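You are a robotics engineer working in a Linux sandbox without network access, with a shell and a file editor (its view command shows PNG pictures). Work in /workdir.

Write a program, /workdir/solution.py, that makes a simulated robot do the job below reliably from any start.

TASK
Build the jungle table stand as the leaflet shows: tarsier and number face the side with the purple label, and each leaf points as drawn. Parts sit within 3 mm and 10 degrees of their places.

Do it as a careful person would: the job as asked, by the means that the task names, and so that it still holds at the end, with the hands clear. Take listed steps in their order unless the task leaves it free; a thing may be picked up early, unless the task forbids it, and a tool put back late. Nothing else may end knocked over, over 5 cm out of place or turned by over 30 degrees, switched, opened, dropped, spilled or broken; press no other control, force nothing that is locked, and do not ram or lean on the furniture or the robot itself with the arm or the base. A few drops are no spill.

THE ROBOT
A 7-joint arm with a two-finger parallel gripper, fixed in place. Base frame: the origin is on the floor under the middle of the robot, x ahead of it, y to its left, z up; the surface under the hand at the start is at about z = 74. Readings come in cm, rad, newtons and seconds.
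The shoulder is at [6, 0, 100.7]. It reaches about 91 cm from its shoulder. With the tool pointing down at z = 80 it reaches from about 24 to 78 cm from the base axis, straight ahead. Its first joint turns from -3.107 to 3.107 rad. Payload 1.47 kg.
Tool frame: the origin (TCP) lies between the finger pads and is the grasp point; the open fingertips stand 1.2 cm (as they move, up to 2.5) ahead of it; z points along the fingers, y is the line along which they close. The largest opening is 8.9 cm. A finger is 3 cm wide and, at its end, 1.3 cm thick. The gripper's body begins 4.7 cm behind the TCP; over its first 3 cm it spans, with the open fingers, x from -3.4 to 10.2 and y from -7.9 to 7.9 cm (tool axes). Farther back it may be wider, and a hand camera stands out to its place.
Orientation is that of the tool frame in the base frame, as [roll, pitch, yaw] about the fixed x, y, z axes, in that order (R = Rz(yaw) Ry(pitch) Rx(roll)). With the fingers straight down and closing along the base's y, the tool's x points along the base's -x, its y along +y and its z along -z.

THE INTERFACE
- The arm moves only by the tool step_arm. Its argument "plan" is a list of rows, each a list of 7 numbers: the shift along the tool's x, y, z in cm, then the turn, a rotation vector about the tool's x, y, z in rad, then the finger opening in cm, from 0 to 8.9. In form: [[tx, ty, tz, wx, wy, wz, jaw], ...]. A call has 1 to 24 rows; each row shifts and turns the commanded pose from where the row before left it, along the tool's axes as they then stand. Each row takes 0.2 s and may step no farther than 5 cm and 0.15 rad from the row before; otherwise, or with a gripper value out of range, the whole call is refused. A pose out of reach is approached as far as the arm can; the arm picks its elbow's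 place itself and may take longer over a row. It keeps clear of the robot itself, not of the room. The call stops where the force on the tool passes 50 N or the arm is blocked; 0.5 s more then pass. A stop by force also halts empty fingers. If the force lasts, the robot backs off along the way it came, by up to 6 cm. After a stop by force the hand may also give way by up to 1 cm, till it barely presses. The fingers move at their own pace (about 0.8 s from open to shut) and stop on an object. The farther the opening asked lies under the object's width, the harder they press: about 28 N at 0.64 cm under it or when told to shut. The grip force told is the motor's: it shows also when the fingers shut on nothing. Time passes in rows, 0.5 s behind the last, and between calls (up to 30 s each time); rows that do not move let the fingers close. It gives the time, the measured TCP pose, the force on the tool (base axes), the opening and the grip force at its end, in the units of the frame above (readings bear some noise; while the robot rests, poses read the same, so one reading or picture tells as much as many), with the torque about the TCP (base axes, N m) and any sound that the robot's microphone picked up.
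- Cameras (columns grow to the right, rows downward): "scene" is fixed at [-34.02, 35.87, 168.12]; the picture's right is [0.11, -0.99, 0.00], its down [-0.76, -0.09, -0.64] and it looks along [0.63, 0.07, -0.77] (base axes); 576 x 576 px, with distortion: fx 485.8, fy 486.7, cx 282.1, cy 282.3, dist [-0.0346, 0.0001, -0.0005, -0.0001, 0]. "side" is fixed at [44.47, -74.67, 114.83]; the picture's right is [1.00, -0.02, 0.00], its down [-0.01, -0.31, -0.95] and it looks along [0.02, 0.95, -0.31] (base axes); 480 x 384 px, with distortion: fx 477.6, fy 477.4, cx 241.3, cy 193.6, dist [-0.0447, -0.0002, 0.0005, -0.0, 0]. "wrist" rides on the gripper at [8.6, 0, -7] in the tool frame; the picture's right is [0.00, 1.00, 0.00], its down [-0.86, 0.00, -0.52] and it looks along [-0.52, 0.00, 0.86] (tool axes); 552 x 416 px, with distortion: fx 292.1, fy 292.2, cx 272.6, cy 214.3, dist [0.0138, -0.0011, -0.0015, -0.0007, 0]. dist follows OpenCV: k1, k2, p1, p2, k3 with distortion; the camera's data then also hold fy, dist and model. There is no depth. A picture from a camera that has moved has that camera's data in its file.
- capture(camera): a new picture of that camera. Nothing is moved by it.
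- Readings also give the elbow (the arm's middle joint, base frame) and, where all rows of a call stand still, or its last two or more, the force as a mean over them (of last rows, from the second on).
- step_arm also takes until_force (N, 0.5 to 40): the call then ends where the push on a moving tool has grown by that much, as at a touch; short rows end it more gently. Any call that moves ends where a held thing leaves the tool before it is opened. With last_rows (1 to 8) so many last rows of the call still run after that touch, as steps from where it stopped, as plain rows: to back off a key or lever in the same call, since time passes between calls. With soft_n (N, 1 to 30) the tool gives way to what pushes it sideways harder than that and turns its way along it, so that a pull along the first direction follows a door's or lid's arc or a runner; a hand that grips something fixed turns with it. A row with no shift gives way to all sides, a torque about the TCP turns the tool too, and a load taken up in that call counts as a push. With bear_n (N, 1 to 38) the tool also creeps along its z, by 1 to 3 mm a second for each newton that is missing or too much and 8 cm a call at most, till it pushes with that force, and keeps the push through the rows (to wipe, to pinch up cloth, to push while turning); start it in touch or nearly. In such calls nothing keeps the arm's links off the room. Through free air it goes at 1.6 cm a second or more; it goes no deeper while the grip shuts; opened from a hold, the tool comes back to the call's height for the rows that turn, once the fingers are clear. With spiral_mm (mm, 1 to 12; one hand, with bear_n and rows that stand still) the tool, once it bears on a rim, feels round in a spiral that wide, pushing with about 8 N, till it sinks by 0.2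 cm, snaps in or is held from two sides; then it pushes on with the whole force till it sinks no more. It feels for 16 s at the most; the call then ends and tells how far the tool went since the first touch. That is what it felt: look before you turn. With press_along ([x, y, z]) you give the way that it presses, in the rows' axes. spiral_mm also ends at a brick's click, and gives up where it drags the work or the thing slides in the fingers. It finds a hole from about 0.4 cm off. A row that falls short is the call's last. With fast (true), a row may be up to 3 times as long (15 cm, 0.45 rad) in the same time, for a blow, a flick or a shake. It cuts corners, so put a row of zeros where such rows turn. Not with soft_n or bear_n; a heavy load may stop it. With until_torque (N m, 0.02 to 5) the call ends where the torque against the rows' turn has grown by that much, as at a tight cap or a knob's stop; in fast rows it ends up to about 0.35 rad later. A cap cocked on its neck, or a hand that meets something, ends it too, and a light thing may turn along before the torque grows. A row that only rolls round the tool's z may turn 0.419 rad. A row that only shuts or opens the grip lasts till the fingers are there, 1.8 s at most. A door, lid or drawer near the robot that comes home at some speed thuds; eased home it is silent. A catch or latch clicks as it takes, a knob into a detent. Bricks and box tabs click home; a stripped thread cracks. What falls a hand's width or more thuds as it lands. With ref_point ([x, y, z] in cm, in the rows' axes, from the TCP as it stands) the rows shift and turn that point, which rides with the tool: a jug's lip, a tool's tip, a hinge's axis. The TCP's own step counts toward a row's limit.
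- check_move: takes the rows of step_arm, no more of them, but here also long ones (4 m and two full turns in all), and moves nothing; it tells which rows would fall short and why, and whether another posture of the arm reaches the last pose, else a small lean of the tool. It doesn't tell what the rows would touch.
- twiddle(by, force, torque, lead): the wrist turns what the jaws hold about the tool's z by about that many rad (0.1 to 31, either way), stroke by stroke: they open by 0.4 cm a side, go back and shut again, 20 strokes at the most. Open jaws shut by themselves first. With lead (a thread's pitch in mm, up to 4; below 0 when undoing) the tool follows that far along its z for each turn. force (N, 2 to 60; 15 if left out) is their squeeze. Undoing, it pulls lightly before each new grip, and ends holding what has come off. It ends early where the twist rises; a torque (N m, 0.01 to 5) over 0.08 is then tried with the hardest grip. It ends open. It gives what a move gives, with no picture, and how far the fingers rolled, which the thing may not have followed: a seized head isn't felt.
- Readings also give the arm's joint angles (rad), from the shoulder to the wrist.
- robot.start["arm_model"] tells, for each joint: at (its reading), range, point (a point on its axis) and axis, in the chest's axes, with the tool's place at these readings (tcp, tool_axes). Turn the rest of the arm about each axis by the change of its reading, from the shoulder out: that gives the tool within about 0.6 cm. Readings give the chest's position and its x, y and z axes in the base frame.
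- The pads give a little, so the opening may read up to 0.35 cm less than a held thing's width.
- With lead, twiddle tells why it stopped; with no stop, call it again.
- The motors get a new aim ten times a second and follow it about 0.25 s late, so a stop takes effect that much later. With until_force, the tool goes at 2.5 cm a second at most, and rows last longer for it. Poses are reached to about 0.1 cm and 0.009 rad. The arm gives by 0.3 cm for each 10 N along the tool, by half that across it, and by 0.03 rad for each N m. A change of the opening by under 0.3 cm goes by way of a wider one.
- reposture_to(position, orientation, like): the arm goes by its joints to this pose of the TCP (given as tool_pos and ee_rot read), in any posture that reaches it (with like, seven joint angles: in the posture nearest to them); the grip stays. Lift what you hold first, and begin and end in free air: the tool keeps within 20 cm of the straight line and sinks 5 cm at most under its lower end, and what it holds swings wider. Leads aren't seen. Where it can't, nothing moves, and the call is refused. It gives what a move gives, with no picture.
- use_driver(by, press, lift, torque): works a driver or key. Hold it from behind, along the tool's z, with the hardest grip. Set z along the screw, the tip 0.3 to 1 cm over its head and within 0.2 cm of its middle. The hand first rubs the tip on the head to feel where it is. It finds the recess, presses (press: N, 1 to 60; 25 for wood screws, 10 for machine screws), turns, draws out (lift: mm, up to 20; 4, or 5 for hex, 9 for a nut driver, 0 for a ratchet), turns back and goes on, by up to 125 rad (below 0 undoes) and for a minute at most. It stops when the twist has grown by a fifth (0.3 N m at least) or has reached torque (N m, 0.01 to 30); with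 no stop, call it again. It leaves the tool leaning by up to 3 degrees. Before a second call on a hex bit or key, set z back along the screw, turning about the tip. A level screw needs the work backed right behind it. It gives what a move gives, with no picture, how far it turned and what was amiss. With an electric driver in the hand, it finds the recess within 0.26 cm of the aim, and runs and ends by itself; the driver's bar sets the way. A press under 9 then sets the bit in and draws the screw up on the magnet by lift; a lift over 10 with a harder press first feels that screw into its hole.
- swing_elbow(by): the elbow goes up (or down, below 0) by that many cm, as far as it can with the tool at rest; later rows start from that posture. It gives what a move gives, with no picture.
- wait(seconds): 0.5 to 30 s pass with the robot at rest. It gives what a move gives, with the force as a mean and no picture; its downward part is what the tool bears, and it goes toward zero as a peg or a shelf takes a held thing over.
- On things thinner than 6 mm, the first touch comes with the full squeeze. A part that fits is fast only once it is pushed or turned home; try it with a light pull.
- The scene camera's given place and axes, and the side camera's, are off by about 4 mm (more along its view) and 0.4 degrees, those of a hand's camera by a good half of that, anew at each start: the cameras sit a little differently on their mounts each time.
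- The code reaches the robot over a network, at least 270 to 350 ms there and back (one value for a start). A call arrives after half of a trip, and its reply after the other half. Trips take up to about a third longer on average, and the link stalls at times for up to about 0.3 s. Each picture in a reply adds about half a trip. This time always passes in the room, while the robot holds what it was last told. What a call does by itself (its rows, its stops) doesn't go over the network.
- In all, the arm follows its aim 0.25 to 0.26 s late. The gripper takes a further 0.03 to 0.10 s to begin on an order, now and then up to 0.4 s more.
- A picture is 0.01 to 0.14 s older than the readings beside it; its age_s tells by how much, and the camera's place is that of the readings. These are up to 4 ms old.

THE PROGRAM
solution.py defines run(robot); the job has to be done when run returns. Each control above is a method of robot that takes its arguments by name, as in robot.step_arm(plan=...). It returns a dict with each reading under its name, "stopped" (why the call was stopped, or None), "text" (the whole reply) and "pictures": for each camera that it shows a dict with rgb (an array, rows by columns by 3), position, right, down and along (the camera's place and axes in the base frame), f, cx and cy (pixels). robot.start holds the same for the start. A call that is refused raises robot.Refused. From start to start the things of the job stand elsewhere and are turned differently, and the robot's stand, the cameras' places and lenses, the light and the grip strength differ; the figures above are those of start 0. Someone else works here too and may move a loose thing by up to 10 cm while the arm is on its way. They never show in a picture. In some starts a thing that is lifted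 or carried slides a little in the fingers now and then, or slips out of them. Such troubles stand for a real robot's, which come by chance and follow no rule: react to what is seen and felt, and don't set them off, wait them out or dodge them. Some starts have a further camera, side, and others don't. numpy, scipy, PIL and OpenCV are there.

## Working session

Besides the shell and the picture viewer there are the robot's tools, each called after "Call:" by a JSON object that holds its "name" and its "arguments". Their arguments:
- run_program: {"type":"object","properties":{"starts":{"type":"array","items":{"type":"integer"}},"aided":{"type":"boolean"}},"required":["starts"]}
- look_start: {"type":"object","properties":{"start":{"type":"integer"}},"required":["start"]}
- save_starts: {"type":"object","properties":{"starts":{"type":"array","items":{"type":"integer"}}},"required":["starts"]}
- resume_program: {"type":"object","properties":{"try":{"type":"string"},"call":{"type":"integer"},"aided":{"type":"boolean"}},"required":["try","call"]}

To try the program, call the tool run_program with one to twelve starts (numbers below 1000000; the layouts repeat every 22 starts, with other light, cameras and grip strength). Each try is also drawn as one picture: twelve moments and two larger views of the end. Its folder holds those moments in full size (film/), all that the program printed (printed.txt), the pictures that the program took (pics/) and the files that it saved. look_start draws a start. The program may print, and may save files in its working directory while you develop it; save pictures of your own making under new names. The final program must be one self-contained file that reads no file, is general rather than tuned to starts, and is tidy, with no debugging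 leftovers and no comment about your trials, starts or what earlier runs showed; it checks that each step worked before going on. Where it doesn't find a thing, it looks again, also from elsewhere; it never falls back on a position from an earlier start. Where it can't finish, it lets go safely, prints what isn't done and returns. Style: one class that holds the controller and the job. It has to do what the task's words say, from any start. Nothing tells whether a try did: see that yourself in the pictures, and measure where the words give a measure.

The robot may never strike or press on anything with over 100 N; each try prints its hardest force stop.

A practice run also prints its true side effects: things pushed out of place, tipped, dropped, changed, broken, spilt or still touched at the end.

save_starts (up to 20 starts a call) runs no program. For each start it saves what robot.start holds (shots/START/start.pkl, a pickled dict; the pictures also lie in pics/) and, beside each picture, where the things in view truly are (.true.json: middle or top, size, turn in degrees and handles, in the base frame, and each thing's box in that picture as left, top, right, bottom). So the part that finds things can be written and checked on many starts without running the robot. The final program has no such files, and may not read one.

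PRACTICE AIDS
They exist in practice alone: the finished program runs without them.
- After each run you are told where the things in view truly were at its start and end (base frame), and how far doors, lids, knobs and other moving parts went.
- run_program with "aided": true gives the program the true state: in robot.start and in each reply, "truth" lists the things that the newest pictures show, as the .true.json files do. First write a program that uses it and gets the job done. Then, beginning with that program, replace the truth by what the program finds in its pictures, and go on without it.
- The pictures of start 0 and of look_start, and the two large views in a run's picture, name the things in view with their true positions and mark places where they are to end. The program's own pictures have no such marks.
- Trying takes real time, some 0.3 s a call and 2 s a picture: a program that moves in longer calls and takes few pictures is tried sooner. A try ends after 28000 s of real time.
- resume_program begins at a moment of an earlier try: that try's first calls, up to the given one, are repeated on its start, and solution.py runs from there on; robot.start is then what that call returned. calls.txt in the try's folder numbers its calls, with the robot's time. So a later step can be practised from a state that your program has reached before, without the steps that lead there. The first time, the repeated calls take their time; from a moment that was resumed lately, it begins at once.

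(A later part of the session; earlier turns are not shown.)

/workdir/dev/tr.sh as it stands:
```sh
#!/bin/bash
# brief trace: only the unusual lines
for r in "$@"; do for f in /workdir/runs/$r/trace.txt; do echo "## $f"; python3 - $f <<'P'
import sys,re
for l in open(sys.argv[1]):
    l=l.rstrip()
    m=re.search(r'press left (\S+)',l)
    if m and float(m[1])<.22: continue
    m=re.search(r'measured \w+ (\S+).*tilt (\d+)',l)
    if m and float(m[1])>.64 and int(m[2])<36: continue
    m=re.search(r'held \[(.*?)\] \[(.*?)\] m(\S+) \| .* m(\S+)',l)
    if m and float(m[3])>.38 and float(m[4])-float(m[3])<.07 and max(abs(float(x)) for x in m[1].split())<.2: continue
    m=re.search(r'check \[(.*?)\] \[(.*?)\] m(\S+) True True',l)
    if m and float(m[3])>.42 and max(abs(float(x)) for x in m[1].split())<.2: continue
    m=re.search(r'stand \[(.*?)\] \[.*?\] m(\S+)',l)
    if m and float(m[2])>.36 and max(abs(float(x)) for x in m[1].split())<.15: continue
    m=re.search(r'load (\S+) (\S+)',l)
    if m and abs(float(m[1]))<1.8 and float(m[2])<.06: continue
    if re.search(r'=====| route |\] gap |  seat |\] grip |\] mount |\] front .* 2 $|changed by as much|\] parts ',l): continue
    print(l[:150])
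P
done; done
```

Call:
{"name": "run_program", "arguments": {"starts": [44,45,46,47,48,49,50,51,52,53,54,55], "aided": true}}

```text
start 44: the program ran to its end; ended at 1670 s after 662 calls; force stops 0; side effects: none; picture: runs/039_start44/film.png
truly, at the start (base frame, cm): marble plinth middle [43.5, 24.2, 75.8], turned -152.0 degrees; bamboo cane middle [39.6, 39.2, 77.9], turned 154.0 degrees; bamboo cane middle [31.8, 63.6, 78.4], turned -45.0 degrees; bamboo cane middle [61.1, 54.6, 77.9], turned 102.0 degrees; bamboo cane middle [26.7, 28.3, 77.9], turned 130.0 degrees; bamboo cane middle [43.2, 46.8, 77.9], turned 39.0 degrees; bamboo leaf middle [11.4, 45.6, 75.3], turned 84.0 degrees; bamboo leaf middle [19.3, 54.2, 75.9], turned -45.0 degrees; bamboo leaf middle [17.3, 72.9, 74.6], turned 123.0 degrees; leaf crown middle [20.4, 41.3, 77.6], turned 20.0 degrees; number sign middle [53.7, 47.0, 77.8], turned -1.0 degrees; tree stump middle [66.4, 6.6, 76.4], turned 41.0 degrees; tarsier body middle [59.1, 16.3, 77.3], turned 56.0 degrees; tarsier head middle [74.8, 12.0, 76.9], turned -139.0 degrees; tarsier ear middle [65.4, 45.4, 75.5], turned 101.0 degrees; tarsier ear middle [72.8, 6.3, 76.0], turned -159.0 degrees
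truly, at the end (base frame, cm): marble plinth middle [43.5, 24.2, 75.8], turned -152.0 degrees; bamboo cane middle [37.4, 18.7, 80.1], turned -152.0 degrees; bamboo cane middle [51.5, 26.3, 92.9], turned -152.0 degrees; bamboo cane middle [37.4, 18.7, 86.5], turned -62.0 degrees; bamboo cane middle [51.5, 26.3, 80.1], turned 118.0 degrees; bamboo cane middle [51.5, 26.3, 86.5], turned 28.0 degrees; bamboo leaf middle [54.4, 27.8, 82.8], turned 28.0 degrees; bamboo leaf middle [34.5, 17.2, 82.8], turned -152.0 degrees; bamboo leaf middle [53.0, 23.4, 89.2], turned -62.0 degrees; leaf crown middle [51.5, 26.3, 97.3], turned 28.0 degrees; number sign middle [37.3, 18.7, 91.6], turned 28.0 degrees; tree stump middle [44.0, 23.2, 78.1], turned 28.0 degrees; tarsier body middle [44.2, 22.8, 81.4], turned -153.0 degrees; tarsier head middle [43.9, 23.3, 85.2], turned -152.0 degrees; tarsier ear middle [45.2, 23.9, 88.3], turned -152.0 degrees; tarsier ear middle [42.7, 22.5, 88.3], turned -152.0 degrees
head: the head was dropped for practice
left leaf: the leaf was dropped for practice
top left cane: the cane has left the fingers
The stand is built.
END 17 1669.7 165 cpu 329 wall 2167

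start 45: the program ran to its end; ended at 2264 s after 944 calls; force stops 0; side effects: jungle cane3 on the floor; picture: runs/039_start45/film.png
truly, at the start (base frame, cm): marble plinth middle [40.6, -4.5, 75.8], turned -3.0 degrees; bamboo cane middle [60.5, 37.4, 77.9], turned -93.0 degrees; bamboo cane middle [65.1, -5.9, 77.9], turned 87.0 degrees; bamboo cane middle [54.8, 39.5, 77.9], turned 5.0 degrees; bamboo cane middle [52.2, -20.0, 77.9], turned 137.0 degrees; bamboo cane middle [49.8, -15.0, 77.9], turned -68.0 degrees; bamboo leaf middle [51.2, 24.2, 76.0], turned -117.0 degrees; bamboo leaf middle [42.0, 24.7, 75.9], turned -90.0 degrees; bamboo leaf middle [34.0, 24.7, 75.9], turned -90.0 degrees; leaf crown middle [48.5, 9.0, 77.6], turned -154.0 degrees; number sign middle [69.4, -24.9, 77.8], turned -32.0 degrees; tree stump middle [51.1, -35.0, 76.4], turned 159.0 degrees; tarsier body middle [69.5, -48.0, 76.8], turned -87.0 degrees; tarsier head middle [59.4, -18.6, 76.4], turned -14.0 degrees; tarsier ear middle [71.2, -13.8, 75.5], turned -116.0 degrees; tarsier ear middle [45.6, -19.5, 75.5], turned -5.0 degrees
truly, at the end (base frame, cm): marble plinth middle [40.6, -4.5, 75.8], turned -3.0 degrees; bamboo cane middle [48.6, -3.0, 86.5], turned 177.0 degrees; bamboo cane middle [48.6, -2.9, 80.1], turned 87.0 degrees; bamboo cane middle [32.7, -2.2, 86.5], turned -4.0 degrees; bamboo cane middle [21.9, -23.9, 1.4], turned 47.0 degrees; bamboo cane middle [32.7, -2.2, 80.1], turned 177.0 degrees; bamboo leaf middle [32.9, 1.1, 89.1], turned 86.0 degrees; bamboo leaf middle [29.4, -2.0, 82.8], turned 177.0 degrees; bamboo leaf middle [51.9, -3.1, 82.8], turned -3.0 degrees; leaf crown middle [48.7, 9.1, 77.6], turned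 -146.0 degrees; number sign middle [69.4, -24.9, 77.8], turned -32.0 degrees; tree stump middle [40.6, -3.4, 78.1], turned 177.0 degrees; tarsier body middle [40.6, -2.9, 81.4], turned -3.0 degrees; tarsier head middle [40.6, -3.4, 85.2], turned -3.0 degrees; tarsier ear middle [42.0, -3.5, 88.3], turned -3.0 degrees; tarsier ear middle [39.2, -3.3, 88.3], turned -3.0 degrees
low right cane: the cane was dropped for practice
low right cane: the fingers did not close on the cane as they should
top right cane: the cane was dropped for practice
back leaf: the fingers met something beside the leaf
back leaf: the leaf was dropped for practice
top left cane: the cane was dropped for practice
top left cane: the fingers met something beside the cane
top left cane: the cane is not where it was
top left cane: no cane is to be seen
top left cane: no cane is to be seen
top left cane: no cane is to be seen
top left cane: no cane is to be seen
top left cane: no cane is to be seen
top left cane: no cane is to be seen
Not done: top left cane, sign, crown
END 14 2263.7 269 cpu 433 wall 2750

start 46: the program ran to its end; ended at 2466 s after 958 calls; force stops 0; side effects: none; picture: runs/039_start46/film.png
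truly, at the start (base frame, cm): marble plinth middle [48.2, 2.1, 75.8], turned -101.0 degrees; bamboo cane middle [52.7, 22.9, 78.4], turned -2.0 degrees; bamboo cane middle [50.2, 27.9, 78.4], turned -154.0 degrees; bamboo cane middle [60.0, 9.8, 77.9], turned -133.0 degrees; bamboo cane middle [61.1, 1.6, 77.9], turned -132.0 degrees; bamboo cane middle [39.6, 27.9, 78.4], turned 33.0 degrees; bamboo leaf middle [65.2, 48.9, 74.6], turned -77.0 degrees; bamboo leaf middle [46.9, 39.0, 75.7], turned -176.0 degrees; bamboo leaf middle [34.2, 37.1, 75.4], turned -44.0 degrees; leaf crown middle [61.3, 25.1, 77.6], turned -123.0 degrees; number sign middle [41.1, -36.2, 78.3], turned -157.0 degrees; tree stump middle [40.5, -49.3, 75.9], turned 168.0 degrees; tarsier body middle [67.2, -10.7, 76.8], turned -142.0 degrees; tarsier head middle [76.3, -9.7, 76.4], turned 160.0 degrees; tarsier ear middle [34.0, -4.4, 75.5], turned 83.0 degrees; tarsier ear middle [65.9, -49.2, 75.5], turned -79.0 degrees
truly, at the end (base frame, cm): marble plinth middle [48.2, 2.1, 75.8], turned -101.0 degrees; bamboo cane middle [52.7, 22.9, 78.4], turned -2.0 degrees; bamboo cane middle [50.2, 27.9, 78.4], turned -154.0 degrees; bamboo cane middle [48.7, -6.1, 80.1], turned 79.0 degrees; bamboo cane middle [51.7, 9.5, 80.1], turned -11.0 degrees; bamboo cane middle [39.6, 27.9, 78.4], turned 33.0 degrees; bamboo leaf middle [65.2, 48.9, 74.6], turned -77.0 degrees; bamboo leaf middle [52.3, 12.8, 82.7], turned 79.0 degrees; bamboo leaf middle [71.9, -21.0, 74.6], turned 134.0 degrees; leaf crown middle [61.3, 25.1, 77.6], turned -123.0 degrees; number sign middle [41.1, -36.5, 78.3], turned -158.0 degrees; tree stump middle [49.4, 1.8, 78.1], turned 169.0 degrees; tarsier body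 middle [49.9, 1.7, 81.4], turned -101.0 degrees; tarsier head middle [49.3, 1.8, 85.2], turned -101.0 degrees; tarsier ear middle [49.6, 3.2, 88.3], turned -100.0 degrees; tarsier ear middle [49.1, 0.3, 88.3], turned -101.0 degrees
left ear: the ear was dropped for practice
right ear: the ear was dropped for practice
right ear: the fingers did not close on the ear as they should
right ear: the fingers did not close on the ear as they should
right ear: the fingers met something beside the ear
right leaf: the fingers met something beside the leaf
right leaf: the leaf was dropped for practice
right leaf: the fingers met something beside the leaf
right leaf: the fingers met something beside the leaf
right leaf: the fingers met something beside the leaf
right leaf: the fingers did not close on the leaf as they should
right leaf: the fingers did not close on the leaf as they should
right leaf: the fingers did not close on the leaf as they should
Not done: right leaf, middle left cane, top right cane, back leaf, top left cane, sign, crown
END 10 2466.1 225 cpu 374 wall 2759

start 47: the program ran to its end; ended at 2105 s after 907 calls; force stops 0; side effects: none; picture: runs/039_start47/film.png
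truly, at the start (base frame, cm): marble plinth middle [42.0, -3.1, 75.8], turned -11.0 degrees; bamboo cane middle [63.2, 46.0, 77.9], turned -171.0 degrees; bamboo cane middle [52.9, 25.2, 78.4], turned -167.0 degrees; bamboo cane middle [60.8, -0.7, 77.9], turned 59.0 degrees; bamboo cane middle [75.6, 0.5, 77.9], turned 127.0 degrees; bamboo cane middle [41.8, 20.5, 78.4], turned -7.0 degrees; bamboo leaf middle [52.3, 38.2, 75.5], turned 156.0 degrees; bamboo leaf middle [50.2, 19.4, 75.9], turned -177.0 degrees; bamboo leaf middle [32.3, 26.5, 75.3], turned -118.0 degrees; leaf crown middle [34.6, 15.0, 77.1], turned -43.0 degrees; number sign middle [64.7, -27.4, 77.8], turned 115.0 degrees; tree stump middle [50.1, -15.7, 76.4], turned -8.0 degrees; tarsier body middle [66.6, -9.0, 76.8], turned 38.0 degrees; tarsier head middle [45.7, -33.5, 76.9], turned 82.0 degrees; tarsier ear middle [28.2, -43.8, 74.9], turned -94.0 degrees; tarsier ear middle [27.5, -35.6, 75.5], turned -178.0 degrees
truly, at the end (base frame, cm): marble plinth middle [42.0, -3.1, 75.8], turned -11.0 degrees; bamboo cane middle [50.8, -2.8, 86.6], turned 169.0 degrees; bamboo cane middle [34.5, 0.4, 86.5], turned 168.0 degrees; bamboo cane middle [34.5, 0.5, 80.1], turned 168.0 degrees; bamboo cane middle [54.0, -3.7, 86.7], turned 168.0 degrees; bamboo cane middle [50.3, -2.7, 80.2], turned -11.0 degrees; bamboo leaf middle [52.3, 38.2, 75.5], turned 156.0 degrees; bamboo leaf middle [31.3, 1.1, 82.8], turned 168.0 degrees; bamboo leaf middle [53.7, -3.4, 82.6], turned -11.0 degrees; leaf crown middle [34.6, 15.0, 77.1], turned -43.0 degrees; number sign middle [64.7, -27.4, 77.8], turned 115.0 degrees; tree stump middle [42.2, -1.9, 78.1], turned -11.0 degrees; tarsier body middle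 [42.3, -1.4, 81.4], turned -11.0 degrees; tarsier head middle [42.1, -1.9, 85.2], turned -12.0 degrees; tarsier ear middle [43.5, -2.2, 88.3], turned -11.0 degrees; tarsier ear middle [40.7, -1.6, 88.3], turned -12.0 degrees
body: the body was dropped for practice
left leaf: the leaf was dropped for practice
right leaf: the leaf has left the fingers
top right cane: the cane was dropped for practice
top right cane: the top right cane does not go onto its peg
top right cane: no cane is to be seen
top right cane: no cane is to be seen
top right cane: no cane is to be seen
top right cane: no cane is to be seen
top right cane: no cane is to be seen
top right cane: no cane is to be seen
Not done: top right cane, back leaf, top left cane, sign, crown
END 12 2104.9 269 cpu 333 wall 2448

start 48: the program ran to its end; ended at 2476 s after 888 calls; force stops 0; side effects: none; picture: runs/039_start48/film.png
truly, at the start (base frame, cm): marble plinth middle [46.4, -2.1, 75.8], turned -88.0 degrees; bamboo cane middle [42.8, 35.0, 78.4], turned -8.0 degrees; bamboo cane middle [62.7, 48.3, 77.9], turned -49.0 degrees; bamboo cane middle [39.2, 22.7, 78.4], turned -135.0 degrees; bamboo cane middle [48.8, 35.3, 78.4], turned -96.0 degrees; bamboo cane middle [26.6, 14.3, 77.9], turned -25.0 degrees; bamboo leaf middle [47.2, 22.9, 75.1], turned -144.0 degrees; bamboo leaf middle [59.0, 3.8, 74.6], turned -84.0 degrees; bamboo leaf middle [34.0, 29.7, 75.9], turned -90.0 degrees; leaf crown middle [32.7, 5.9, 77.1], turned 84.0 degrees; number sign middle [42.2, -35.1, 78.3], turned -91.0 degrees; tree stump middle [70.7, -21.2, 75.9], turned 80.0 degrees; tarsier body middle [34.0, -8.6, 76.8], turned 19.0 degrees; tarsier head middle [58.8, -7.0, 76.4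], turned 141.0 degrees; tarsier ear middle [36.8, -14.9, 75.5], turned 154.0 degrees; tarsier ear middle [50.0, -25.6, 76.0], turned -30.0 degrees
truly, at the end (base frame, cm): marble plinth middle [46.4, -2.1, 75.8], turned -88.0 degrees; bamboo cane middle [42.8, 35.0, 78.4], turned -8.0 degrees; bamboo cane middle [62.7, 48.3, 77.9], turned -49.0 degrees; bamboo cane middle [48.7, -10.1, 80.1], turned 2.0 degrees; bamboo cane middle [48.8, 35.3, 78.4], turned -97.0 degrees; bamboo cane middle [48.2, 5.9, 80.1], turned 0.0 degrees; bamboo leaf middle [53.7, 2.2, 74.6], turned 87.0 degrees; bamboo leaf middle [48.2, 9.2, 82.7], turned 90.0 degrees; bamboo leaf middle [34.0, 29.7, 75.9], turned -90.0 degrees; leaf crown middle [32.7, 5.9, 77.1], turned 84.0 degrees; number sign middle [42.2, -35.1, 78.3], turned -91.0 degrees; tree stump middle [47.7, -2.1, 78.1], turned 92.0 degrees; tarsier body middle [48.2, -2.1, 81.4], turned -90.0 degrees; tarsier head middle [47.6, -2.1, 85.2], turned -90.0 degrees; tarsier ear middle [47.7, -0.6, 88.3], turned -90.0 degrees; tarsier ear middle [47.7, -3.5, 88.3], turned -90.0 degrees
low right cane: the cane was dropped for practice
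left leaf: the leaf was dropped for practice
right leaf: the leaf was dropped for practice
Not done: right leaf, middle left cane, top right cane, back leaf, top left cane, sign, crown
END 10 2476.2 216 cpu 559 wall 2983

start 49: the program ran to its end; ended at 2915 s after 1135 calls; force stops 0; side effects: none; picture: runs/039_start49/film.png
truly, at the start (base frame, cm): marble plinth middle [38.5, 33.6, 75.8], turned -45.0 degrees; bamboo cane middle [14.3, 54.4, 78.4], turned -179.0 degrees; bamboo cane middle [21.4, 65.7, 78.4], turned 168.0 degrees; bamboo cane middle [53.4, 34.0, 77.9], turned 8.0 degrees; bamboo cane middle [46.3, 49.0, 77.9], turned -83.0 degrees; bamboo cane middle [-1.2, 46.9, 77.9], turned 108.0 degrees; bamboo leaf middle [30.0, 55.0, 75.1], turned -57.0 degrees; bamboo leaf middle [13.5, 74.1, 74.6], turned 56.0 degrees; bamboo leaf middle [6.6, 48.6, 75.9], turned -45.0 degrees; leaf crown middle [20.2, 47.9, 77.6], turned 57.0 degrees; number sign middle [60.0, 3.4, 78.3], turned -76.0 degrees; tree stump middle [33.0, 17.6, 75.9], turned -74.0 degrees; tarsier body middle [82.8, 8.7, 76.8], turned 63.0 degrees; tarsier head middle [70.1, 18.7, 76.9], turned -17.0 degrees; tarsier ear middle [56.4, 22.0, 76.0], turned 127.0 degrees; tarsier ear middle [42.3, 42.4, 75.5], turned 170.0 degrees
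truly, at the end (base frame, cm): marble plinth middle [38.5, 33.6, 75.8], turned -45.0 degrees; bamboo cane middle [45.6, 29.3, 80.1], turned 45.0 degrees; bamboo cane middle [45.6, 29.3, 86.5], turned 135.0 degrees; bamboo cane middle [34.4, 40.7, 86.5], turned 45.0 degrees; bamboo cane middle [34.3, 40.7, 80.1], turned 45.0 degrees; bamboo cane middle [34.4, 40.7, 92.9], turned 45.0 degrees; bamboo leaf middle [48.0, 27.0, 82.8], turned -45.0 degrees; bamboo leaf middle [36.7, 43.0, 89.2], turned 45.0 degrees; bamboo leaf middle [32.0, 43.0, 82.8], turned 135.0 degrees; leaf crown middle [34.5, 40.7, 97.3], turned 45.0 degrees; number sign middle [45.6, 29.3, 91.6], turned -45.0 degrees; tree stump middle [39.4, 34.5, 78.1], turned -45.0 degrees; tarsier body middle [39.8, 34.9, 81.4], turned -44.0 degrees; tarsier head middle [39.4, 34.4, 85.2], turned -44.0 degrees; tarsier ear middle [40.5, 33.5, 88.3], turned -44.0 degrees; tarsier ear middle [38.4, 35.4, 88.3], turned -44.0 degrees
body: the body was dropped for practice
head: the head has left the fingers
head: the head was dropped for practice
low left cane: the cane was dropped for practice
low right cane: the cane has left the fingers
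low right cane: the cane has left the fingers
middle left cane: the cane has left the fingers
The stand is built.
END 17 2914.5 270 cpu 556 wall 3310

start 50: the program ran to its end; ended at 1454 s after 625 calls; force stops 0; side effects: none; picture: runs/039_start50/film.png
truly, at the start (base frame, cm): marble plinth middle [38.9, 36.3, 75.8], turned -55.0 degrees; bamboo cane middle [12.2, 61.9, 78.4], turned 97.0 degrees; bamboo cane middle [40.5, 53.6, 77.9], turned -152.0 degrees; bamboo cane middle [24.4, 26.7, 77.9], turned -33.0 degrees; bamboo cane middle [51.3, 39.7, 77.9], turned -159.0 degrees; bamboo cane middle [19.4, 60.0, 78.4], turned -87.0 degrees; bamboo leaf middle [13.1, 71.2, 75.0], turned -60.0 degrees; bamboo leaf middle [12.2, 54.2, 75.9], turned -45.0 degrees; bamboo leaf middle [6.6, 48.6, 75.9], turned -45.0 degrees; leaf crown middle [22.5, 45.3, 77.6], turned -131.0 degrees; number sign middle [77.8, 26.2, 77.8], turned 78.0 degrees; tree stump middle [78.1, -2.8, 75.9], turned 154.0 degrees; tarsier body middle [61.6, 7.5, 77.3], turned -36.0 degrees; tarsier head middle [69.7, 45.2, 76.4], turned 32.0 degrees; tarsier ear middle [58.4, 54.5, 75.5], turned -167.0 degrees; tarsier ear middle [60.5, 22.1, 76.0], turned 176.0 degrees
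truly, at the end (base frame, cm): marble plinth middle [38.9, 36.3, 75.8], turned -55.0 degrees; bamboo cane middle [45.1, 31.0, 86.5], turned 35.0 degrees; bamboo cane middle [45.1, 30.9, 80.1], turned 125.0 degrees; bamboo cane middle [35.9, 44.0, 92.9], turned -145.0 degrees; bamboo cane middle [36.0, 44.0, 80.1], turned -55.0 degrees; bamboo cane middle [36.0, 44.0, 86.5], turned -145.0 degrees; bamboo leaf middle [38.6, 45.9, 89.2], turned 35.0 degrees; bamboo leaf middle [34.1, 46.7, 82.8], turned 125.0 degrees; bamboo leaf middle [47.0, 28.3, 82.8], turned -55.0 degrees; leaf crown middle [35.9, 44.0, 97.3], turned -56.0 degrees; number sign middle [45.1, 31.0, 91.6], turned 125.0 degrees; tree stump middle [39.9, 37.0, 78.1], turned 125.0 degrees; tarsier body middle [40.3, 37.3, 81.4], turned -55.0 degrees; tarsier head middle [39.9, 37.0, 85.2], turned -54.0 degrees; tarsier ear middle [40.8, 35.8, 88.3], turned -54.0 degrees; tarsier ear middle [39.1, 38.2, 88.3], turned -55.0 degrees
middle left cane: the cane was dropped for practice
middle left cane: the fingers did not close on the cane as they should
back leaf: the leaf was dropped for practice
crown: the crown has been moved
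The stand is built.
END 17 1453.4 158 cpu 164 wall 1470

start 51: the program ran to its end; ended at 1197 s after 444 calls; force stops 0; side effects: none; picture: runs/039_start51/film.png
truly, at the start (base frame, cm): marble plinth middle [45.8, -9.3, 75.8], turned -90.0 degrees; bamboo cane middle [31.3, 16.5, 78.4], turned -76.0 degrees; bamboo cane middle [56.7, -10.9, 77.9], turned 132.0 degrees; bamboo cane middle [53.2, 15.0, 78.4], turned -144.0 degrees; bamboo cane middle [62.1, 0.3, 77.9], turned 11.0 degrees; bamboo cane middle [33.5, 25.8, 78.4], turned 77.0 degrees; bamboo leaf middle [44.4, 10.3, 75.3], turned -99.0 degrees; bamboo leaf middle [48.2, 27.7, 75.5], turned 84.0 degrees; bamboo leaf middle [60.2, 39.7, 74.6], turned 20.0 degrees; leaf crown middle [32.4, -19.1, 77.1], turned 101.0 degrees; number sign middle [55.4, -41.5, 78.3], turned -164.0 degrees; tree stump middle [56.5, -19.5, 75.9], turned -68.0 degrees; tarsier body middle [47.8, -42.6, 77.3], turned -172.0 degrees; tarsier head middle [71.4, -39.9, 76.4], turned 120.0 degrees; tarsier ear middle [51.5, -29.8, 76.0], turned -11.0 degrees; tarsier ear middle [59.3, -4.1, 75.5], turned -137.0 degrees
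truly, at the end (base frame, cm): marble plinth middle [45.8, -9.3, 75.8], turned -90.0 degrees; bamboo cane middle [31.3, 16.5, 78.4], turned -76.0 degrees; bamboo cane middle [56.7, -10.9, 77.9], turned 132.0 degrees; bamboo cane middle [53.2, 15.0, 78.4], turned -144.0 degrees; bamboo cane middle [62.1, 0.3, 77.9], turned 11.0 degrees; bamboo cane middle [33.5, 25.8, 78.4], turned 77.0 degrees; bamboo leaf middle [44.4, 10.3, 75.3], turned -99.0 degrees; bamboo leaf middle [48.2, 27.7, 75.5], turned 84.0 degrees; bamboo leaf middle [60.2, 39.7, 74.6], turned 20.0 degrees; leaf crown middle [32.4, -19.1, 77.1], turned 101.0 degrees; number sign middle [55.4, -41.5, 78.3], turned -164.0 degrees; tree stump middle [47.0, -9.3, 78.1], turned -90.0 degrees; tarsier body middle [47.5, -9.4, 81.4], turned -89.0 degrees; tarsier head middle [22.2, 1.2, 6.9], turned -47.0 degrees; tarsier ear middle [51.5, -29.8, 76.0], turned -11.0 degrees; tarsier ear middle [59.3, -4.1, 75.5], turned -137.0 degrees
body: the body was dropped for practice
head: the head was dropped for practice
head: no head is to be seen
head: no head is to be seen
head: no head is to be seen
head: no head is to be seen
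head: no head is to be seen
head: no head is to be seen
Not done: head, left ear, right ear, low left cane, low right cane, left leaf, right leaf, middle left cane, top right cane, back leaf, top left cane, sign, crown
END 4 1196.4 146 cpu 501 wall 2404

start 52: the program ran to its end; ended at 2667 s after 1101 calls; force stops 0; side effects: none; picture: runs/039_start52/film.png
truly, at the start (base frame, cm): marble plinth middle [45.8, 38.6, 75.8], turned -143.0 degrees; bamboo cane middle [13.3, 80.2, 77.9], turned 148.0 degrees; bamboo cane middle [24.5, 46.0, 78.4], turned 178.0 degrees; bamboo cane middle [38.6, 48.2, 77.9], turned -105.0 degrees; bamboo cane middle [23.8, 54.4, 78.4], turned -45.0 degrees; bamboo cane middle [27.3, 18.8, 77.9], turned -69.0 degrees; bamboo leaf middle [17.9, 59.9, 75.9], turned -45.0 degrees; bamboo leaf middle [12.2, 54.2, 75.9], turned -45.0 degrees; bamboo leaf middle [6.6, 48.6, 75.9], turned -45.0 degrees; leaf crown middle [12.0, 38.7, 77.6], turned 96.0 degrees; number sign middle [64.1, 50.2, 77.8], turned -162.0 degrees; tree stump middle [29.8, 28.8, 75.9], turned -96.0 degrees; tarsier body middle [69.3, 29.6, 76.8], turned 78.0 degrees; tarsier head middle [54.0, 12.8, 76.9], turned 60.0 degrees; tarsier ear middle [47.5, 3.6, 76.0], turned -173.0 degrees; tarsier ear middle [46.3, 24.8, 75.5], turned -35.0 degrees
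truly, at the end (base frame, cm): marble plinth middle [45.8, 38.6, 75.8], turned -143.0 degrees; bamboo cane middle [54.9, 40.6, 93.0], turned 126.0 degrees; bamboo cane middle [40.5, 32.2, 80.1], turned -144.0 degrees; bamboo cane middle [53.5, 41.6, 80.2], turned -143.0 degrees; bamboo cane middle [54.0, 41.2, 86.6], turned -53.0 degrees; bamboo cane middle [40.6, 32.2, 86.5], turned 36.0 degrees; bamboo leaf middle [56.3, 43.4, 82.8], turned 36.0 degrees; bamboo leaf middle [37.9, 30.3, 82.8], turned -144.0 degrees; bamboo leaf middle [56.2, 38.4, 88.8], turned -54.0 degrees; leaf crown middle [58.3, 38.4, 91.9], turned 104.0 degrees; number sign middle [40.6, 32.2, 91.6], turned -144.0 degrees; tree stump middle [46.5, 37.6, 78.1], turned -143.0 degrees; tarsier body middle [46.8, 37.1, 81.4], turned -142.0 degrees; tarsier head middle [46.4, 37.6, 85.2], turned -143.0 degrees; tarsier ear middle [45.3, 36.7, 88.3], turned -142.0 degrees; tarsier ear middle [47.6, 38.4, 88.3], turned -143.0 degrees
right ear: the ear was dropped for practice
middle left cane: the cane was dropped for practice
back leaf: the leaf has left the fingers
sign: the sign was dropped for practice
sign: the sign has left the fingers
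sign: the sign has left the fingers
sign: the fingers met something beside the sign
sign: the fingers did not close on the sign as they should
sign: the fingers met something beside the sign
sign: the fingers met something beside the sign
sign: the sign has left the fingers
sign: the sign has left the fingers
crown: the crown was dropped for practice
crown: the crown is not where it was
crown: no crown is to be seen
crown: no crown is to be seen
crown: no crown is to be seen
crown: no crown is to be seen
crown: no crown is to be seen
crown: no crown is to be seen
Not done: crown
END 16 2666.7 310 cpu 368 wall 2845

start 53: the program ran to its end; ended at 2706 s after 1014 calls; force stops 0; side effects: none; picture: runs/039_start53/film.png
truly, at the start (base frame, cm): marble plinth middle [44.3, 32.2, 75.8], turned -45.0 degrees; bamboo cane middle [33.1, 44.6, 78.4], turned 122.0 degrees; bamboo cane middle [24.2, 80.1, 77.9], turned -9.0 degrees; bamboo cane middle [44.7, 46.2, 77.9], turned 114.0 degrees; bamboo cane middle [32.3, 30.7, 77.9], turned 119.0 degrees; bamboo cane middle [60.1, 45.6, 77.9], turned 93.0 degrees; bamboo leaf middle [39.9, 55.4, 75.7], turned -16.0 degrees; bamboo leaf middle [24.8, 60.3, 75.9], turned -83.0 degrees; bamboo leaf middle [16.0, 70.3, 74.6], turned 147.0 degrees; leaf crown middle [17.5, 43.7, 77.6], turned -51.0 degrees; number sign middle [72.3, 10.5, 78.3], turned 32.0 degrees; tree stump middle [38.7, 21.1, 75.9], turned 179.0 degrees; tarsier body middle [68.9, 50.2, 76.8], turned -32.0 degrees; tarsier head middle [82.1, 35.3, 76.4], turned 101.0 degrees; tarsier ear middle [64.2, 41.9, 75.5], turned 92.0 degrees; tarsier ear middle [56.0, 10.2, 76.0], turned 125.0 degrees
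truly, at the end (base frame, cm): marble plinth middle [44.3, 32.2, 75.8], turned -45.0 degrees; bamboo cane middle [40.1, 39.4, 86.5], turned -135.0 degrees; bamboo cane middle [40.1, 39.4, 92.9], turned -45.0 degrees; bamboo cane middle [51.3, 28.0, 80.1], turned 45.0 degrees; bamboo cane middle [40.1, 39.3, 80.1], turned 135.0 degrees; bamboo cane middle [51.4, 28.0, 86.5], turned 135.0 degrees; bamboo leaf middle [37.8, 41.7, 82.8], turned 135.0 degrees; bamboo leaf middle [42.4, 41.7, 89.2], turned 45.0 degrees; bamboo leaf middle [53.6, 25.6, 82.8], turned -45.0 degrees; leaf crown middle [40.1, 39.4, 97.3], turned 44.0 degrees; number sign middle [51.3, 28.0, 91.6], turned -45.0 degrees; tree stump middle [45.2, 33.1, 78.1], turned -135.0 degrees; tarsier body middle [45.5, 33.5, 81.4], turned -45.0 degrees; tarsier head middle [45.1, 33.0, 85.2], turned -45.0 degrees; tarsier ear middle [44.1, 34.1, 88.3], turned -50.0 degrees; tarsier ear middle [46.2, 32.0, 88.3], turned -45.0 degrees
body: the body has left the fingers
body: the body has left the fingers
right ear: the ear was dropped for practice
right ear: the ear cannot be got at where it is
right ear: the fingers did not close on the ear as they should
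right ear: the ear cannot be got at where it is
right ear: the ear has left the fingers
right ear: the ear has left the fingers
right ear: the ear has left the fingers
right ear: the ear has left the fingers
right leaf: the leaf was dropped for practice
top left cane: the cane has left the fingers
crown: the crown was dropped for practice
The stand is built.
END 17 2706.0 250 cpu 642 wall 3323

start 54: the program ran to its end; ended at 1980 s after 844 calls; force stops 0; side effects: none; picture: runs/039_start54/film.png
truly, at the start (base frame, cm): marble plinth middle [40.7, 1.8, 75.8], turned -117.0 degrees; bamboo cane middle [55.2, 34.7, 78.4], turned -177.0 degrees; bamboo cane middle [46.6, 26.4, 78.4], turned 34.0 degrees; bamboo cane middle [55.5, 11.5, 77.9], turned -40.0 degrees; bamboo cane middle [65.4, 10.1, 77.9], turned -173.0 degrees; bamboo cane middle [36.6, 30.2, 78.4], turned -20.0 degrees; bamboo leaf middle [50.0, 34.7, 75.9], turned -90.0 degrees; bamboo leaf middle [41.5, 35.3, 75.1], turned 178.0 degrees; bamboo leaf middle [54.1, 49.3, 74.6], turned 26.0 degrees; leaf crown middle [27.6, 25.1, 77.1], turned 38.0 degrees; number sign middle [52.6, -34.4, 78.3], turned 56.0 degrees; tree stump middle [56.3, -7.1, 75.9], turned 161.0 degrees; tarsier body middle [33.5, -32.6, 77.3], turned 58.0 degrees; tarsier head middle [43.5, -42.0, 76.4], turned 55.0 degrees; tarsier ear middle [65.8, -5.5, 75.5], turned -51.0 degrees; tarsier ear middle [35.9, -15.7, 76.0], turned -5.0 degrees
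truly, at the end (base frame, cm): marble plinth middle [40.7, 1.8, 75.8], turned -117.0 degrees; bamboo cane middle [46.1, 8.1, 92.9], turned 153.0 degrees; bamboo cane middle [38.8, -6.3, 80.1], turned -117.0 degrees; bamboo cane middle [46.1, 8.0, 80.1], turned -27.0 degrees; bamboo cane middle [46.1, 8.1, 86.5], turned 63.0 degrees; bamboo cane middle [38.9, -6.3, 86.5], turned 153.0 degrees; bamboo leaf middle [47.6, 11.0, 82.8], turned 63.0 degrees; bamboo leaf middle [49.0, 6.6, 89.2], turned -27.0 degrees; bamboo leaf middle [37.4, -9.2, 82.8], turned -117.0 degrees; leaf crown middle [46.2, 8.1, 97.3], turned -27.0 degrees; number sign middle [38.9, -6.3, 91.6], turned -117.0 degrees; tree stump middle [41.7, 1.2, 78.1], turned 153.0 degrees; tarsier body middle [42.2, 1.0, 81.4], turned -117.0 degrees; tarsier head middle [41.7, 1.2, 85.2], turned -117.0 degrees; tarsier ear middle [42.4, 2.5, 88.3], turned -116.0 degrees; tarsier ear middle [41.1, -0.1, 88.3], turned -117.0 degrees
right leaf: the leaf was dropped for practice
right leaf: the fingers did not close on the leaf as they should
middle left cane: the cane was dropped for practice
middle left cane: the fingers did not close on the cane as they should
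top right cane: the cane was dropped for practice
The stand is built.
END 17 1979.7 206 cpu 318 wall 2379

start 55: the program ran to its end; ended at 2007 s after 831 calls; force stops 0; side effects: none; picture: runs/039_start55/film.png
truly, at the start (base frame, cm): marble plinth middle [63.8, 9.5, 75.8], turned 2.0 degrees; bamboo cane middle [39.5, 49.9, 78.4], turned -110.0 degrees; bamboo cane middle [56.8, 61.9, 77.9], turned -142.0 degrees; bamboo cane middle [48.3, 23.9, 77.9], turned 35.0 degrees; bamboo cane middle [62.5, 30.5, 78.4], turned -90.0 degrees; bamboo cane middle [60.1, 21.8, 77.9], turned 17.0 degrees; bamboo leaf middle [55.0, 44.7, 75.9], turned -90.0 degrees; bamboo leaf middle [40.1, 39.6, 75.1], turned -19.0 degrees; bamboo leaf middle [39.6, 17.5, 74.6], turned -135.0 degrees; leaf crown middle [49.5, 30.7, 77.6], turned 92.0 degrees; number sign middle [46.6, -22.0, 78.3], turned 123.0 degrees; tree stump middle [61.0, -41.8, 75.9], turned 136.0 degrees; tarsier body middle [59.9, -27.8, 77.3], turned -158.0 degrees; tarsier head middle [76.6, -6.6, 76.4], turned -146.0 degrees; tarsier ear middle [54.6, -1.6, 75.5], turned -105.0 degrees; tarsier ear middle [44.8, -5.2, 76.0], turned -33.0 degrees
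truly, at the end (base frame, cm): marble plinth middle [63.8, 9.5, 75.8], turned 2.0 degrees; bamboo cane middle [71.8, 11.9, 86.5], turned -177.0 degrees; bamboo cane middle [55.8, 11.2, 92.9], turned -177.0 degrees; bamboo cane middle [55.8, 11.2, 86.5], turned 3.0 degrees; bamboo cane middle [71.8, 11.9, 80.1], turned -87.0 degrees; bamboo cane middle [55.8, 11.2, 80.1], turned -177.0 degrees; bamboo leaf middle [52.5, 11.0, 82.8], turned -177.0 degrees; bamboo leaf middle [75.0, 12.1, 82.8], turned 3.0 degrees; bamboo leaf middle [55.7, 14.4, 89.2], turned 93.0 degrees; leaf crown middle [55.9, 11.2, 97.3], turned 93.0 degrees; number sign middle [71.8, 11.9, 91.6], turned -177.0 degrees; tree stump middle [63.8, 10.7, 78.1], turned -177.0 degrees; tarsier body middle [63.8, 11.2, 81.4], turned 3.0 degrees; tarsier head middle [63.8, 10.6, 85.2], turned 3.0 degrees; tarsier ear middle [65.2, 10.8, 88.3], turned 4.0 degrees; tarsier ear middle [62.4, 10.6, 88.3], turned 3.0 degrees
left ear: the ear was dropped for practice
left ear: the fingers met something beside the ear
low left cane: the cane was dropped for practice
left leaf: the leaf was dropped for practice
back leaf: the leaf was dropped for practice
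The stand is built.
END 17 2006.4 218 cpu 310 wall 2293
```

```bash
cd /workdir; for s in 46 48; do dev/tr.sh 039_start$s | awk '/DROP leaf/{n++} n>0' | grep -v "^\[.*\] aside" | tail -n 78 | cut -c1-125 | awk '!s[$3 $4 $5 $6 $7 $8]++' ; echo; done
```

```text
[1289s p125] DROP leaf 0 [ 7.11 -0.49 13.98]
[1290s p125] !! right leaf the leaf was dropped for practice
[1303s p127] new leaf 0.79 [ 39.97 -11.27  75.32] tilt 169
[1316s p129] measured leaf 0.86 [ 39.95 -11.25  75.39] yaw 164 tilt 169 loose 7 clutter 861
[1330s p130] !! right leaf the fingers met something beside the leaf
[1342s p132] measured leaf 0.87 [ 39.97 -11.26  75.39] yaw 167 tilt 169 loose 7 clutter 886
[1374s p135] measured leaf 0.85 [ 39.95 -11.25  75.33] yaw 168 tilt 169 loose 7 clutter 914
[1402s p138] measured leaf 0.87 [ 39.93 -11.28  75.36] yaw 166 tilt 169 loose 7 clutter 884
[1430s p138] pushed leaf True [ 3.4  -1.23  0.  ] [ 39.57 -10.81  76.8 ] lean 0
[1443s p140] measured leaf 0.87 [ 42.14 -12.87  75.39] yaw 165 tilt 170 loose 7 clutter 441
[1467s p141] !! right leaf the fingers did not close on the leaf as they should
[1478s p143] measured leaf 0.86 [ 42.19 -12.67  75.38] yaw 164 tilt 170 loose 7 clutter 439
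[1521s p146] measured leaf 0.85 [ 42.26 -12.38  75.38] yaw 165 tilt 169 loose 7 clutter 461
[1557s p149] measured leaf 0.85 [ 42.22 -12.26  75.38] yaw 163 tilt 170 loose 7 clutter 390
[1582s p149] pushed leaf True [ 2.69 -0.26  0.  ] [ 41.07 -11.54  76.83] lean 0
[1593s p151] measured leaf 0.85 [ 44.53 -12.36  75.39] yaw -145 tilt 170 loose 7 clutter 725
[1616s p152] set down [ 69.52 -23.42  75.44] tilt 170
[1641s p155] measured leaf 0.87 [ 69.49 -23.4   75.39] yaw -171 tilt 170 loose 7 clutter 765
[1661s p156] set down [ 68.69 -39.99  75.49] tilt 170
[1683s p159] measured leaf 0.75 [ 68.67 -40.15  75.34] yaw 176 tilt 170 loose 7 clutter 417
[1702s p160] set down [ 71.07 -25.33  75.51] tilt 170
[1733s p163] measured leaf 0.91 [ 71.18 -25.4   75.38] yaw -98 tilt 170 loose 7 clutter 600
[1755s p164] set down [ 72.87 -24.35  75.46] tilt 170
[1779s p167] measured leaf 0.92 [ 72.99 -24.33  75.35] yaw -59 tilt 170 loose 7 clutter 549
[1800s p168] set down [ 73.88 -25.35  75.44] tilt 170
[1825s p171] measured leaf 0.92 [ 73.91 -25.38  75.38] yaw -72 tilt 170 loose 7 clutter 272
[1848s p172] set down [ 74.46 -18.56  75.47] tilt 170
[1878s p175] measured leaf 0.87 [ 74.46 -18.59  75.39] yaw 72 tilt 170 loose 7 clutter 542
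[1900s p176] set down [ 68.66 -19.07  75.46] tilt 170
[1928s p179] measured leaf 0.95 [ 68.66 -19.05  75.36] yaw 138 tilt 170 loose 7 clutter 486
[1947s p180] set down [ 74.51 -18.62  75.46] tilt 170
[1972s p183] measured leaf 0.87 [ 74.42 -18.55  75.37] yaw 72 tilt 170 loose 7 clutter 551
[1994s p184] set down [ 70.66 -20.11  75.49] tilt 170
[2024s p187] measured leaf 0.88 [ 70.65 -20.15  75.41] yaw -174 tilt 170 loose 7 clutter 0
[2042s p188] set down [ 68.66 -20.08  75.48] tilt 170
[2066s p191] measured leaf 0.95 [ 68.69 -19.96  75.4 ] yaw 139 tilt 170 loose 7 clutter 578
[2084s p192] set down [ 74.51 -18.62  75.47] tilt 170
[2109s p195] measured leaf 0.87 [ 74.55 -18.6   75.37] yaw 30 tilt 170 loose 7 clutter 542
[2127s p196] set down [ 75.51 -18.61  75.46] tilt 170
[2156s p199] measured leaf 0.94 [ 75.58 -18.59  75.37] yaw 35 tilt 170 loose 7 clutter 176
[2175s p200] set down [ 74.5  -18.6   75.46] tilt 170
[2200s p203] measured leaf 0.88 [ 74.5  -18.62  75.4 ] yaw 27 tilt 170 loose 7 clutter 529
[2218s p204] set down [ 74.51 -18.61  75.45] tilt 170
[2243s p207] measured leaf 0.87 [ 74.61 -18.69  75.37] yaw 25 tilt 170 loose 7 clutter 549
[2261s p208] set down [ 74.52 -19.62  75.47] tilt 170
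[2286s p211] measured leaf 0.90 [ 74.63 -19.62  75.4 ] yaw 33 tilt 170 loose 7 clutter 558
[2304s p212] set down [ 74.51 -18.61  75.46] tilt 170
[2330s p215] measured leaf 0.88 [ 74.55 -18.66  75.41] yaw 32 tilt 170 loose 7 clutter 715
[2349s p216] set down [ 74.82 -24.36  75.47] tilt 170
[2377s p219] measured leaf 0.93 [ 74.8  -24.4   75.34] yaw -113 tilt 170 loose 7 clutter 1
[2400s p220] set down [ 75.52 -18.62  75.48] tilt 170
[2433s p223] measured leaf 0.92 [ 75.47 -18.53  75.4 ] yaw 75 tilt 170 loose 7 clutter 264
[2451s p224] set down [ 74.42 -23.48  75.45] tilt 170
[2466s p225] END 10 cpu 374 wall 2759 {'reposture_to': 1, 'step_arm': 1144, 'capture': 258, 'swing_elbow': 18}

[1466s p146] measured leaf 0.87 [53.49 -0.49 75.39] yaw -117 tilt 170 loose 7 clutter 48
[1466s p146] tight
[1495s p146] dragged leaf True [2.04 2.25 0.  ] [57.42  5.19 76.56] lean 0
[1507s p148] measured leaf 0.89 [53.65 -0.46 75.39] yaw -71 tilt 170 loose 7 clutter 39
[1550s p148] pushed leaf True [ 1.88 -2.58  0.  ] [55.71  1.66 78.25] lean 25
[1576s p152] measured leaf 0.90 [53.68 -0.48 75.38] yaw -71 tilt 170 loose 7 clutter 33
[1611s p152] pushed leaf True [ 2.82 -3.52  0.  ] [56.78  0.78 77.88] lean 25
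[1637s p156] measured leaf 0.88 [53.67 -0.51 75.39] yaw -69 tilt 170 loose 7 clutter 62
[1664s p156] dragged leaf True [2.21 2.65 0.  ] [57.05  3.78 76.82] lean 20
[1692s p160] measured leaf 0.87 [53.6  -0.61 75.38] yaw -116 tilt 170 loose 7 clutter 96
[1721s p160] pushed leaf True [ 1.91 -2.43  0.  ] [55.74  1.93 78.68] lean 25
[1745s p164] measured leaf 0.86 [53.61 -0.61 75.4 ] yaw -118 tilt 170 loose 7 clutter 75
[1774s p164] pushed leaf True [ 1.72 -4.01  0.  ] [56.25  0.17 77.6 ] lean 50
[1800s p168] measured leaf 0.87 [53.44 -0.83 75.4 ] yaw -75 tilt 170 loose 7 clutter 62
[1826s p168] dragged leaf True [3.07 2.77 0.  ] [58.13  3.92 76.8 ] lean 20
[1852s p172] measured leaf 0.85 [53.55 -0.89 75.4 ] yaw -70 tilt 170 loose 7 clutter 79
[1852s p172] pushed leaf False [0. 0. 0.] [53.58  7.38 89.85] lean 0
[1880s p172] dragged leaf True [2.61 2.32 0.  ] [57.46  3.   76.8 ] lean 20
[1903s p176] measured leaf 0.86 [53.54 -0.91 75.39] yaw -73 tilt 170 loose 7 clutter 97
[1930s p176] pushed leaf True [ 1.5  -2.61  0.  ] [55.5   1.22 77.92] lean 25
[1954s p180] measured leaf 0.80 [53.56 -0.92 75.4 ] yaw -74 tilt 170 loose 7 clutter 21
[1980s p180] dragged leaf True [3.51 2.6  0.  ] [58.34  3.26 76.79] lean 20
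[2004s p184] measured leaf 0.85 [53.94 -0.8  75.4 ] yaw -108 tilt 170 loose 7 clutter 47
[2036s p184] pushed leaf True [ 0.86 -2.97  0.  ] [55.13  2.12 77.8 ] lean 25
[2048s p186] measured leaf 0.82 [53.78 -1.11 75.38] yaw -109 tilt 170 loose 7 clutter 70
[2078s p186] pushed leaf True [ 1.24 -2.45  0.  ] [55.52  1.17 77.58] lean 50
[2093s p188] measured leaf 0.90 [53.43 -1.33 75.43] yaw -29 tilt 168 loose 7 clutter 8
[2115s p188] dragged leaf True [2.37 3.64 0.  ] [57.33  4.32 76.8 ] lean 20
[2139s p192] measured leaf 0.84 [53.31 -1.25 75.41] yaw -112 tilt 170 loose 7 clutter 90
[2166s p192] pushed leaf True [ 2.   -2.48  0.  ] [55.68  1.21 78.92] lean 25
[2190s p196] measured leaf 0.82 [53.31 -1.27 75.37] yaw -107 tilt 170 loose 7 clutter 56
[2220s p196] pushed leaf True [ 2.16 -3.85  0.  ] [55.85  0.17 78.41] lean 25
[2243s p200] measured leaf 0.82 [53.32 -1.26 75.38] yaw -109 tilt 170 loose 7 clutter 61
[2264s p200] dragged leaf True [3.56 2.35 0.  ] [58.87  3.82 76.8 ] lean 20
[2289s p204] measured leaf 0.87 [53.82 -1.18 75.39] yaw -71 tilt 170 loose 7 clutter 96
[2315s p204] pushed leaf True [ 2.2  -2.63  0.  ] [56.29  1.01 79.06] lean 25
[2338s p208] measured leaf 0.87 [53.81 -1.18 75.36] yaw -64 tilt 170 loose 7 clutter 69
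[2368s p208] pushed leaf True [ 2.51 -3.81  0.  ] [56.75 -0.17 77.88] lean 25
[2391s p212] measured leaf 0.88 [53.83 -1.18 75.43] yaw -72 tilt 170 loose 7 clutter 29
[2420s p212] dragged leaf True [3.48 0.21 0.  ] [58.43  1.09 76.79] lean 20
[2445s p216] measured leaf 0.88 [53.57 -1.23 75.39] yaw -70 tilt 170 loose 7 clutter 54
[2473s p216] pushed leaf True [ 2.18 -2.68  0.  ] [56.    0.82 79.14] lean 25
[2476s p216] END 10 cpu 559 wall 2983 {'reposture_to': 1, 'step_arm': 1073, 'capture': 239, 'swing_elbow': 58}
```

```bash
cd /workdir; dev/tr.sh 039_start45 | tail -n 22 | cut -c1-140; dev/tr.sh 039_start47 | awk '/DROP cane/{n++} n>0' | head -40 | cut -c1-140; dev/tr.sh 039_start51 | tail -n 12 | cut -c1-140;  dev/tr.sh 039_start52 | awk '/DROP crown/{n++} n>0' | head -12 | cut -c1-140
```

```text
[1831s p189] aside cane inf 0
[1831s p189] tight
[1864s p189] pushed cane True [0.38 0.57 0.  ] [29.89 -8.61 80.06] lean 25
[1877s p191] measured cane 0.92 [28.74 -2.34 77.43] yaw 31 tilt 89 loose 3 clutter 249
[1877s p191] aside cane inf 0
[1877s p191] tight
[1903s p191] dragged cane True [-0.94 -3.7   0.  ] [ 30.2  -10.53  80.03] lean 40
[1934s p195] measured cane 0.62 [31.66 -6.57 77.53] yaw 25 tilt 94 loose 3 clutter 394
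[1934s p195] measured cane 0.62 [31.66 -6.57 77.53] yaw 25 tilt 94 loose 3 clutter 394
[1934s p195] aside cane inf 0
[1934s p195] tight
[1951s p196] !! top left cane the fingers met something beside the cane
[1956s p196] SOUND ['heard: thud, thud']
[1962s p198] !! top left cane the cane is not where it was
[1975s p201] inspected False m0.68
[2034s p214] !! top left cane no cane is to be seen
[2078s p225] !! top left cane no cane is to be seen
[2124s p236] !! top left cane no cane is to be seen
[2168s p247] !! top left cane no cane is to be seen
[2212s p258] !! top left cane no cane is to be seen
[2257s p269] !! top left cane no cane is to be seen
[2264s p269] END 14 cpu 433 wall 2750 {'reposture_to': 1, 'step_arm': 987, 'capture': 302, 'swing_elbow': 48}
[1435s p144] DROP cane 0 [12.6   1.77 14.04]
[1436s p144] !! top right cane the cane was dropped for practice
[1543s p161] stand [-0.02 -0.02  0.01] [-0. -0. -0.] m0.33 m0.24
[1550s p161] press left 1.42 [ 0.06 -0.02] [0.3 0.2 1.3]
[1551s p162] stand [0.01 0.01 0.01] [ 0. -0. -0.] m0.33 m0.40
[1558s p162] press left 1.41 [ 0.12 -0.  ] [1.1 0.  1.9]
[1559s p163] stand [-0.01 -0.01  0.  ] [ 0.1 -0.  -0. ] m0.32 m0.27
[1565s p163] press left 1.41 [-0.06  0.04] [1.1 0.  0.1]
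[1566s p164] stand [ 0.   -0.02  0.01] [-0.  -0.   0.2] m0.34 m0.28
[1572s p164] press left 1.40 [ 0.16 -0.12] [-0.1 -0.4  0.5]
[1574s p165] stand [ 0.02 -0.   -0.  ] [ 0.1  0.  -0.2] m0.33 m0.37
[1580s p165] press left 1.43 [-0.03 -0.08] [-0.7  0.5  1.3]
[1581s p166] stand [-0.01  0.06  0.01] [ 0.1  0.  -0.2] m0.33 m0.21
[1587s p166] press left 1.40 [0.07 0.06] [-0.1  0.6 -0.6]
[1588s p167] stand [ 0.02 -0.04  0.01] [ 0.  -0.   0.2] m0.34 m0.31
[1594s p167] press left 1.43 [-0.06  0.12] [-0.5 -0.1  0.8]
[1595s p168] stand [-0.03 -0.    0.  ] [ 0.  -0.   0.1] m0.33 m0.31
[1601s p168] press left 1.38 [ 0.   -0.03] [ 0.1 -1.2  0.2]
[1601s p168] !! top right cane the top right cane does not go onto its peg
[1603s p168] set down [58.  9. 74.] tilt 0
[1697s p184] stand [0.01 0.   0.01] [0. 0. 0.] m0.31 m0.19
[1703s p184] press left 1.36 [0.15 0.02] [-0.4  0.2  0.8]
[1704s p185] stand [0.02 0.01 0.01] [ 0.  -0.   0.1] m0.32 m0.19
[1710s p185] press left 1.47 [0.06 0.11] [-0.7 -0.1  1.8]
[1711s p186] stand [-0.03 -0.02  0.01] [ 0.  -0.   0.1] m0.32 m0.24
[1717s p186] press left 1.44 [-0.07  0.1 ] [0.  0.3 1.3]
[1718s p187] stand [-0.01 -0.    0.01] [-0.  -0.   0.2] m0.29 m0.20
[1724s p187] press left 1.44 [-0.01 -0.15] [ 0.1 -0.9  1.6]
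[1726s p188] stand [ 0.01 -0.01  0.02] [-0. -0. -0.] m0.31 m0.13
[1733s p188] press left 1.44 [0.21 0.1 ] [ 0.1 -0.4  0.1]
[1734s p189] stand [0.01 0.03 0.01] [-0.1 -0.   0.1] m0.31 m0.26
[1742s p190] check [0.02 0.   0.15] [ 0.4 -0.5 -2.7] m0.16 False False
[1754s p192] check [ 0.24 -0.02  0.05] [ 0.1 -0.2  5. ] m0.17 False False
[1766s p195] inspected False m0.80
[1774s p196] check [ 0.03  0.12 -0.45] [ 0.6  0.5 -2.9] m0.22 False False
[1781s p198] check [0.22 0.12 0.17] [0.1 0.1 2.2] m0.18 False False
[1839s p211] !! top right cane no cane is to be seen
[1859s p214] inspected False m0.80
[1903s p225] !! top right cane no cane is to be seen
[1951s p236] !! top right cane no cane is to be seen
[633s p71] set down [ 31.86 -56.    74.  ] tilt 0
[682s p75] DROP head 0 [-4.9   0.64 14.09]
[684s p75] !! head the head was dropped for practice
[686s p75] SOUND ['heard: thud']
[713s p78] inspected False m0.74
[792s p91] !! head no head is to be seen
[866s p102] !! head no head is to be seen
[939s p113] !! head no head is to be seen
[1014s p124] !! head no head is to be seen
[1087s p135] !! head no head is to be seen
[1162s p146] !! head no head is to be seen
[1196s p146] END 4 cpu 501 wall 2404 {'reposture_to': 1, 'step_arm': 478, 'capture': 183, 'swing_elbow': 22}
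[2322s p238] DROP crown 0 [-8.67  7.05 26.89]
[2324s p238] !! crown the crown was dropped for practice
[2342s p240] new crown 0.73 [28.7  49.66 75.61] tilt 81
[2357s p242] !! crown the crown is not where it was
[2424s p255] !! crown no crown is to be seen
[2472s p266] !! crown no crown is to be seen
[2518s p277] !! crown no crown is to be seen
[2565s p288] !! crown no crown is to be seen
[2612s p299] !! crown no crown is to be seen
[2658s p310] !! crown no crown is to be seen
[2667s p310] END 16 cpu 368 wall 2845 {'reposture_to': 1, 'step_arm': 1202, 'capture': 351, 'swing_elbow': 38}
```

```bash
cd /workdir/dev; python3 shows.py n 039_start47:145,146,163,192 039_start52:239,241 2>&1 | tail -3; cat shows.py | head -30
```

```text
from show import *
ims=[]
for spec in sys.argv[2:]:
    run,ns=spec.split(':'); V,d=loadlog(run)
    for n in ns.split(','):
        v=V[int(n)]; m=sys.argv[1]
        ims.append(overlay(v,[] if 'n' in m else items_of(v),**(dict(scale=1.8,crop=(156,80,396,320)) if 'c' in m else {})))
sheet(ims,min(len(ims),3),'/workdir/v/a.jpg')
```

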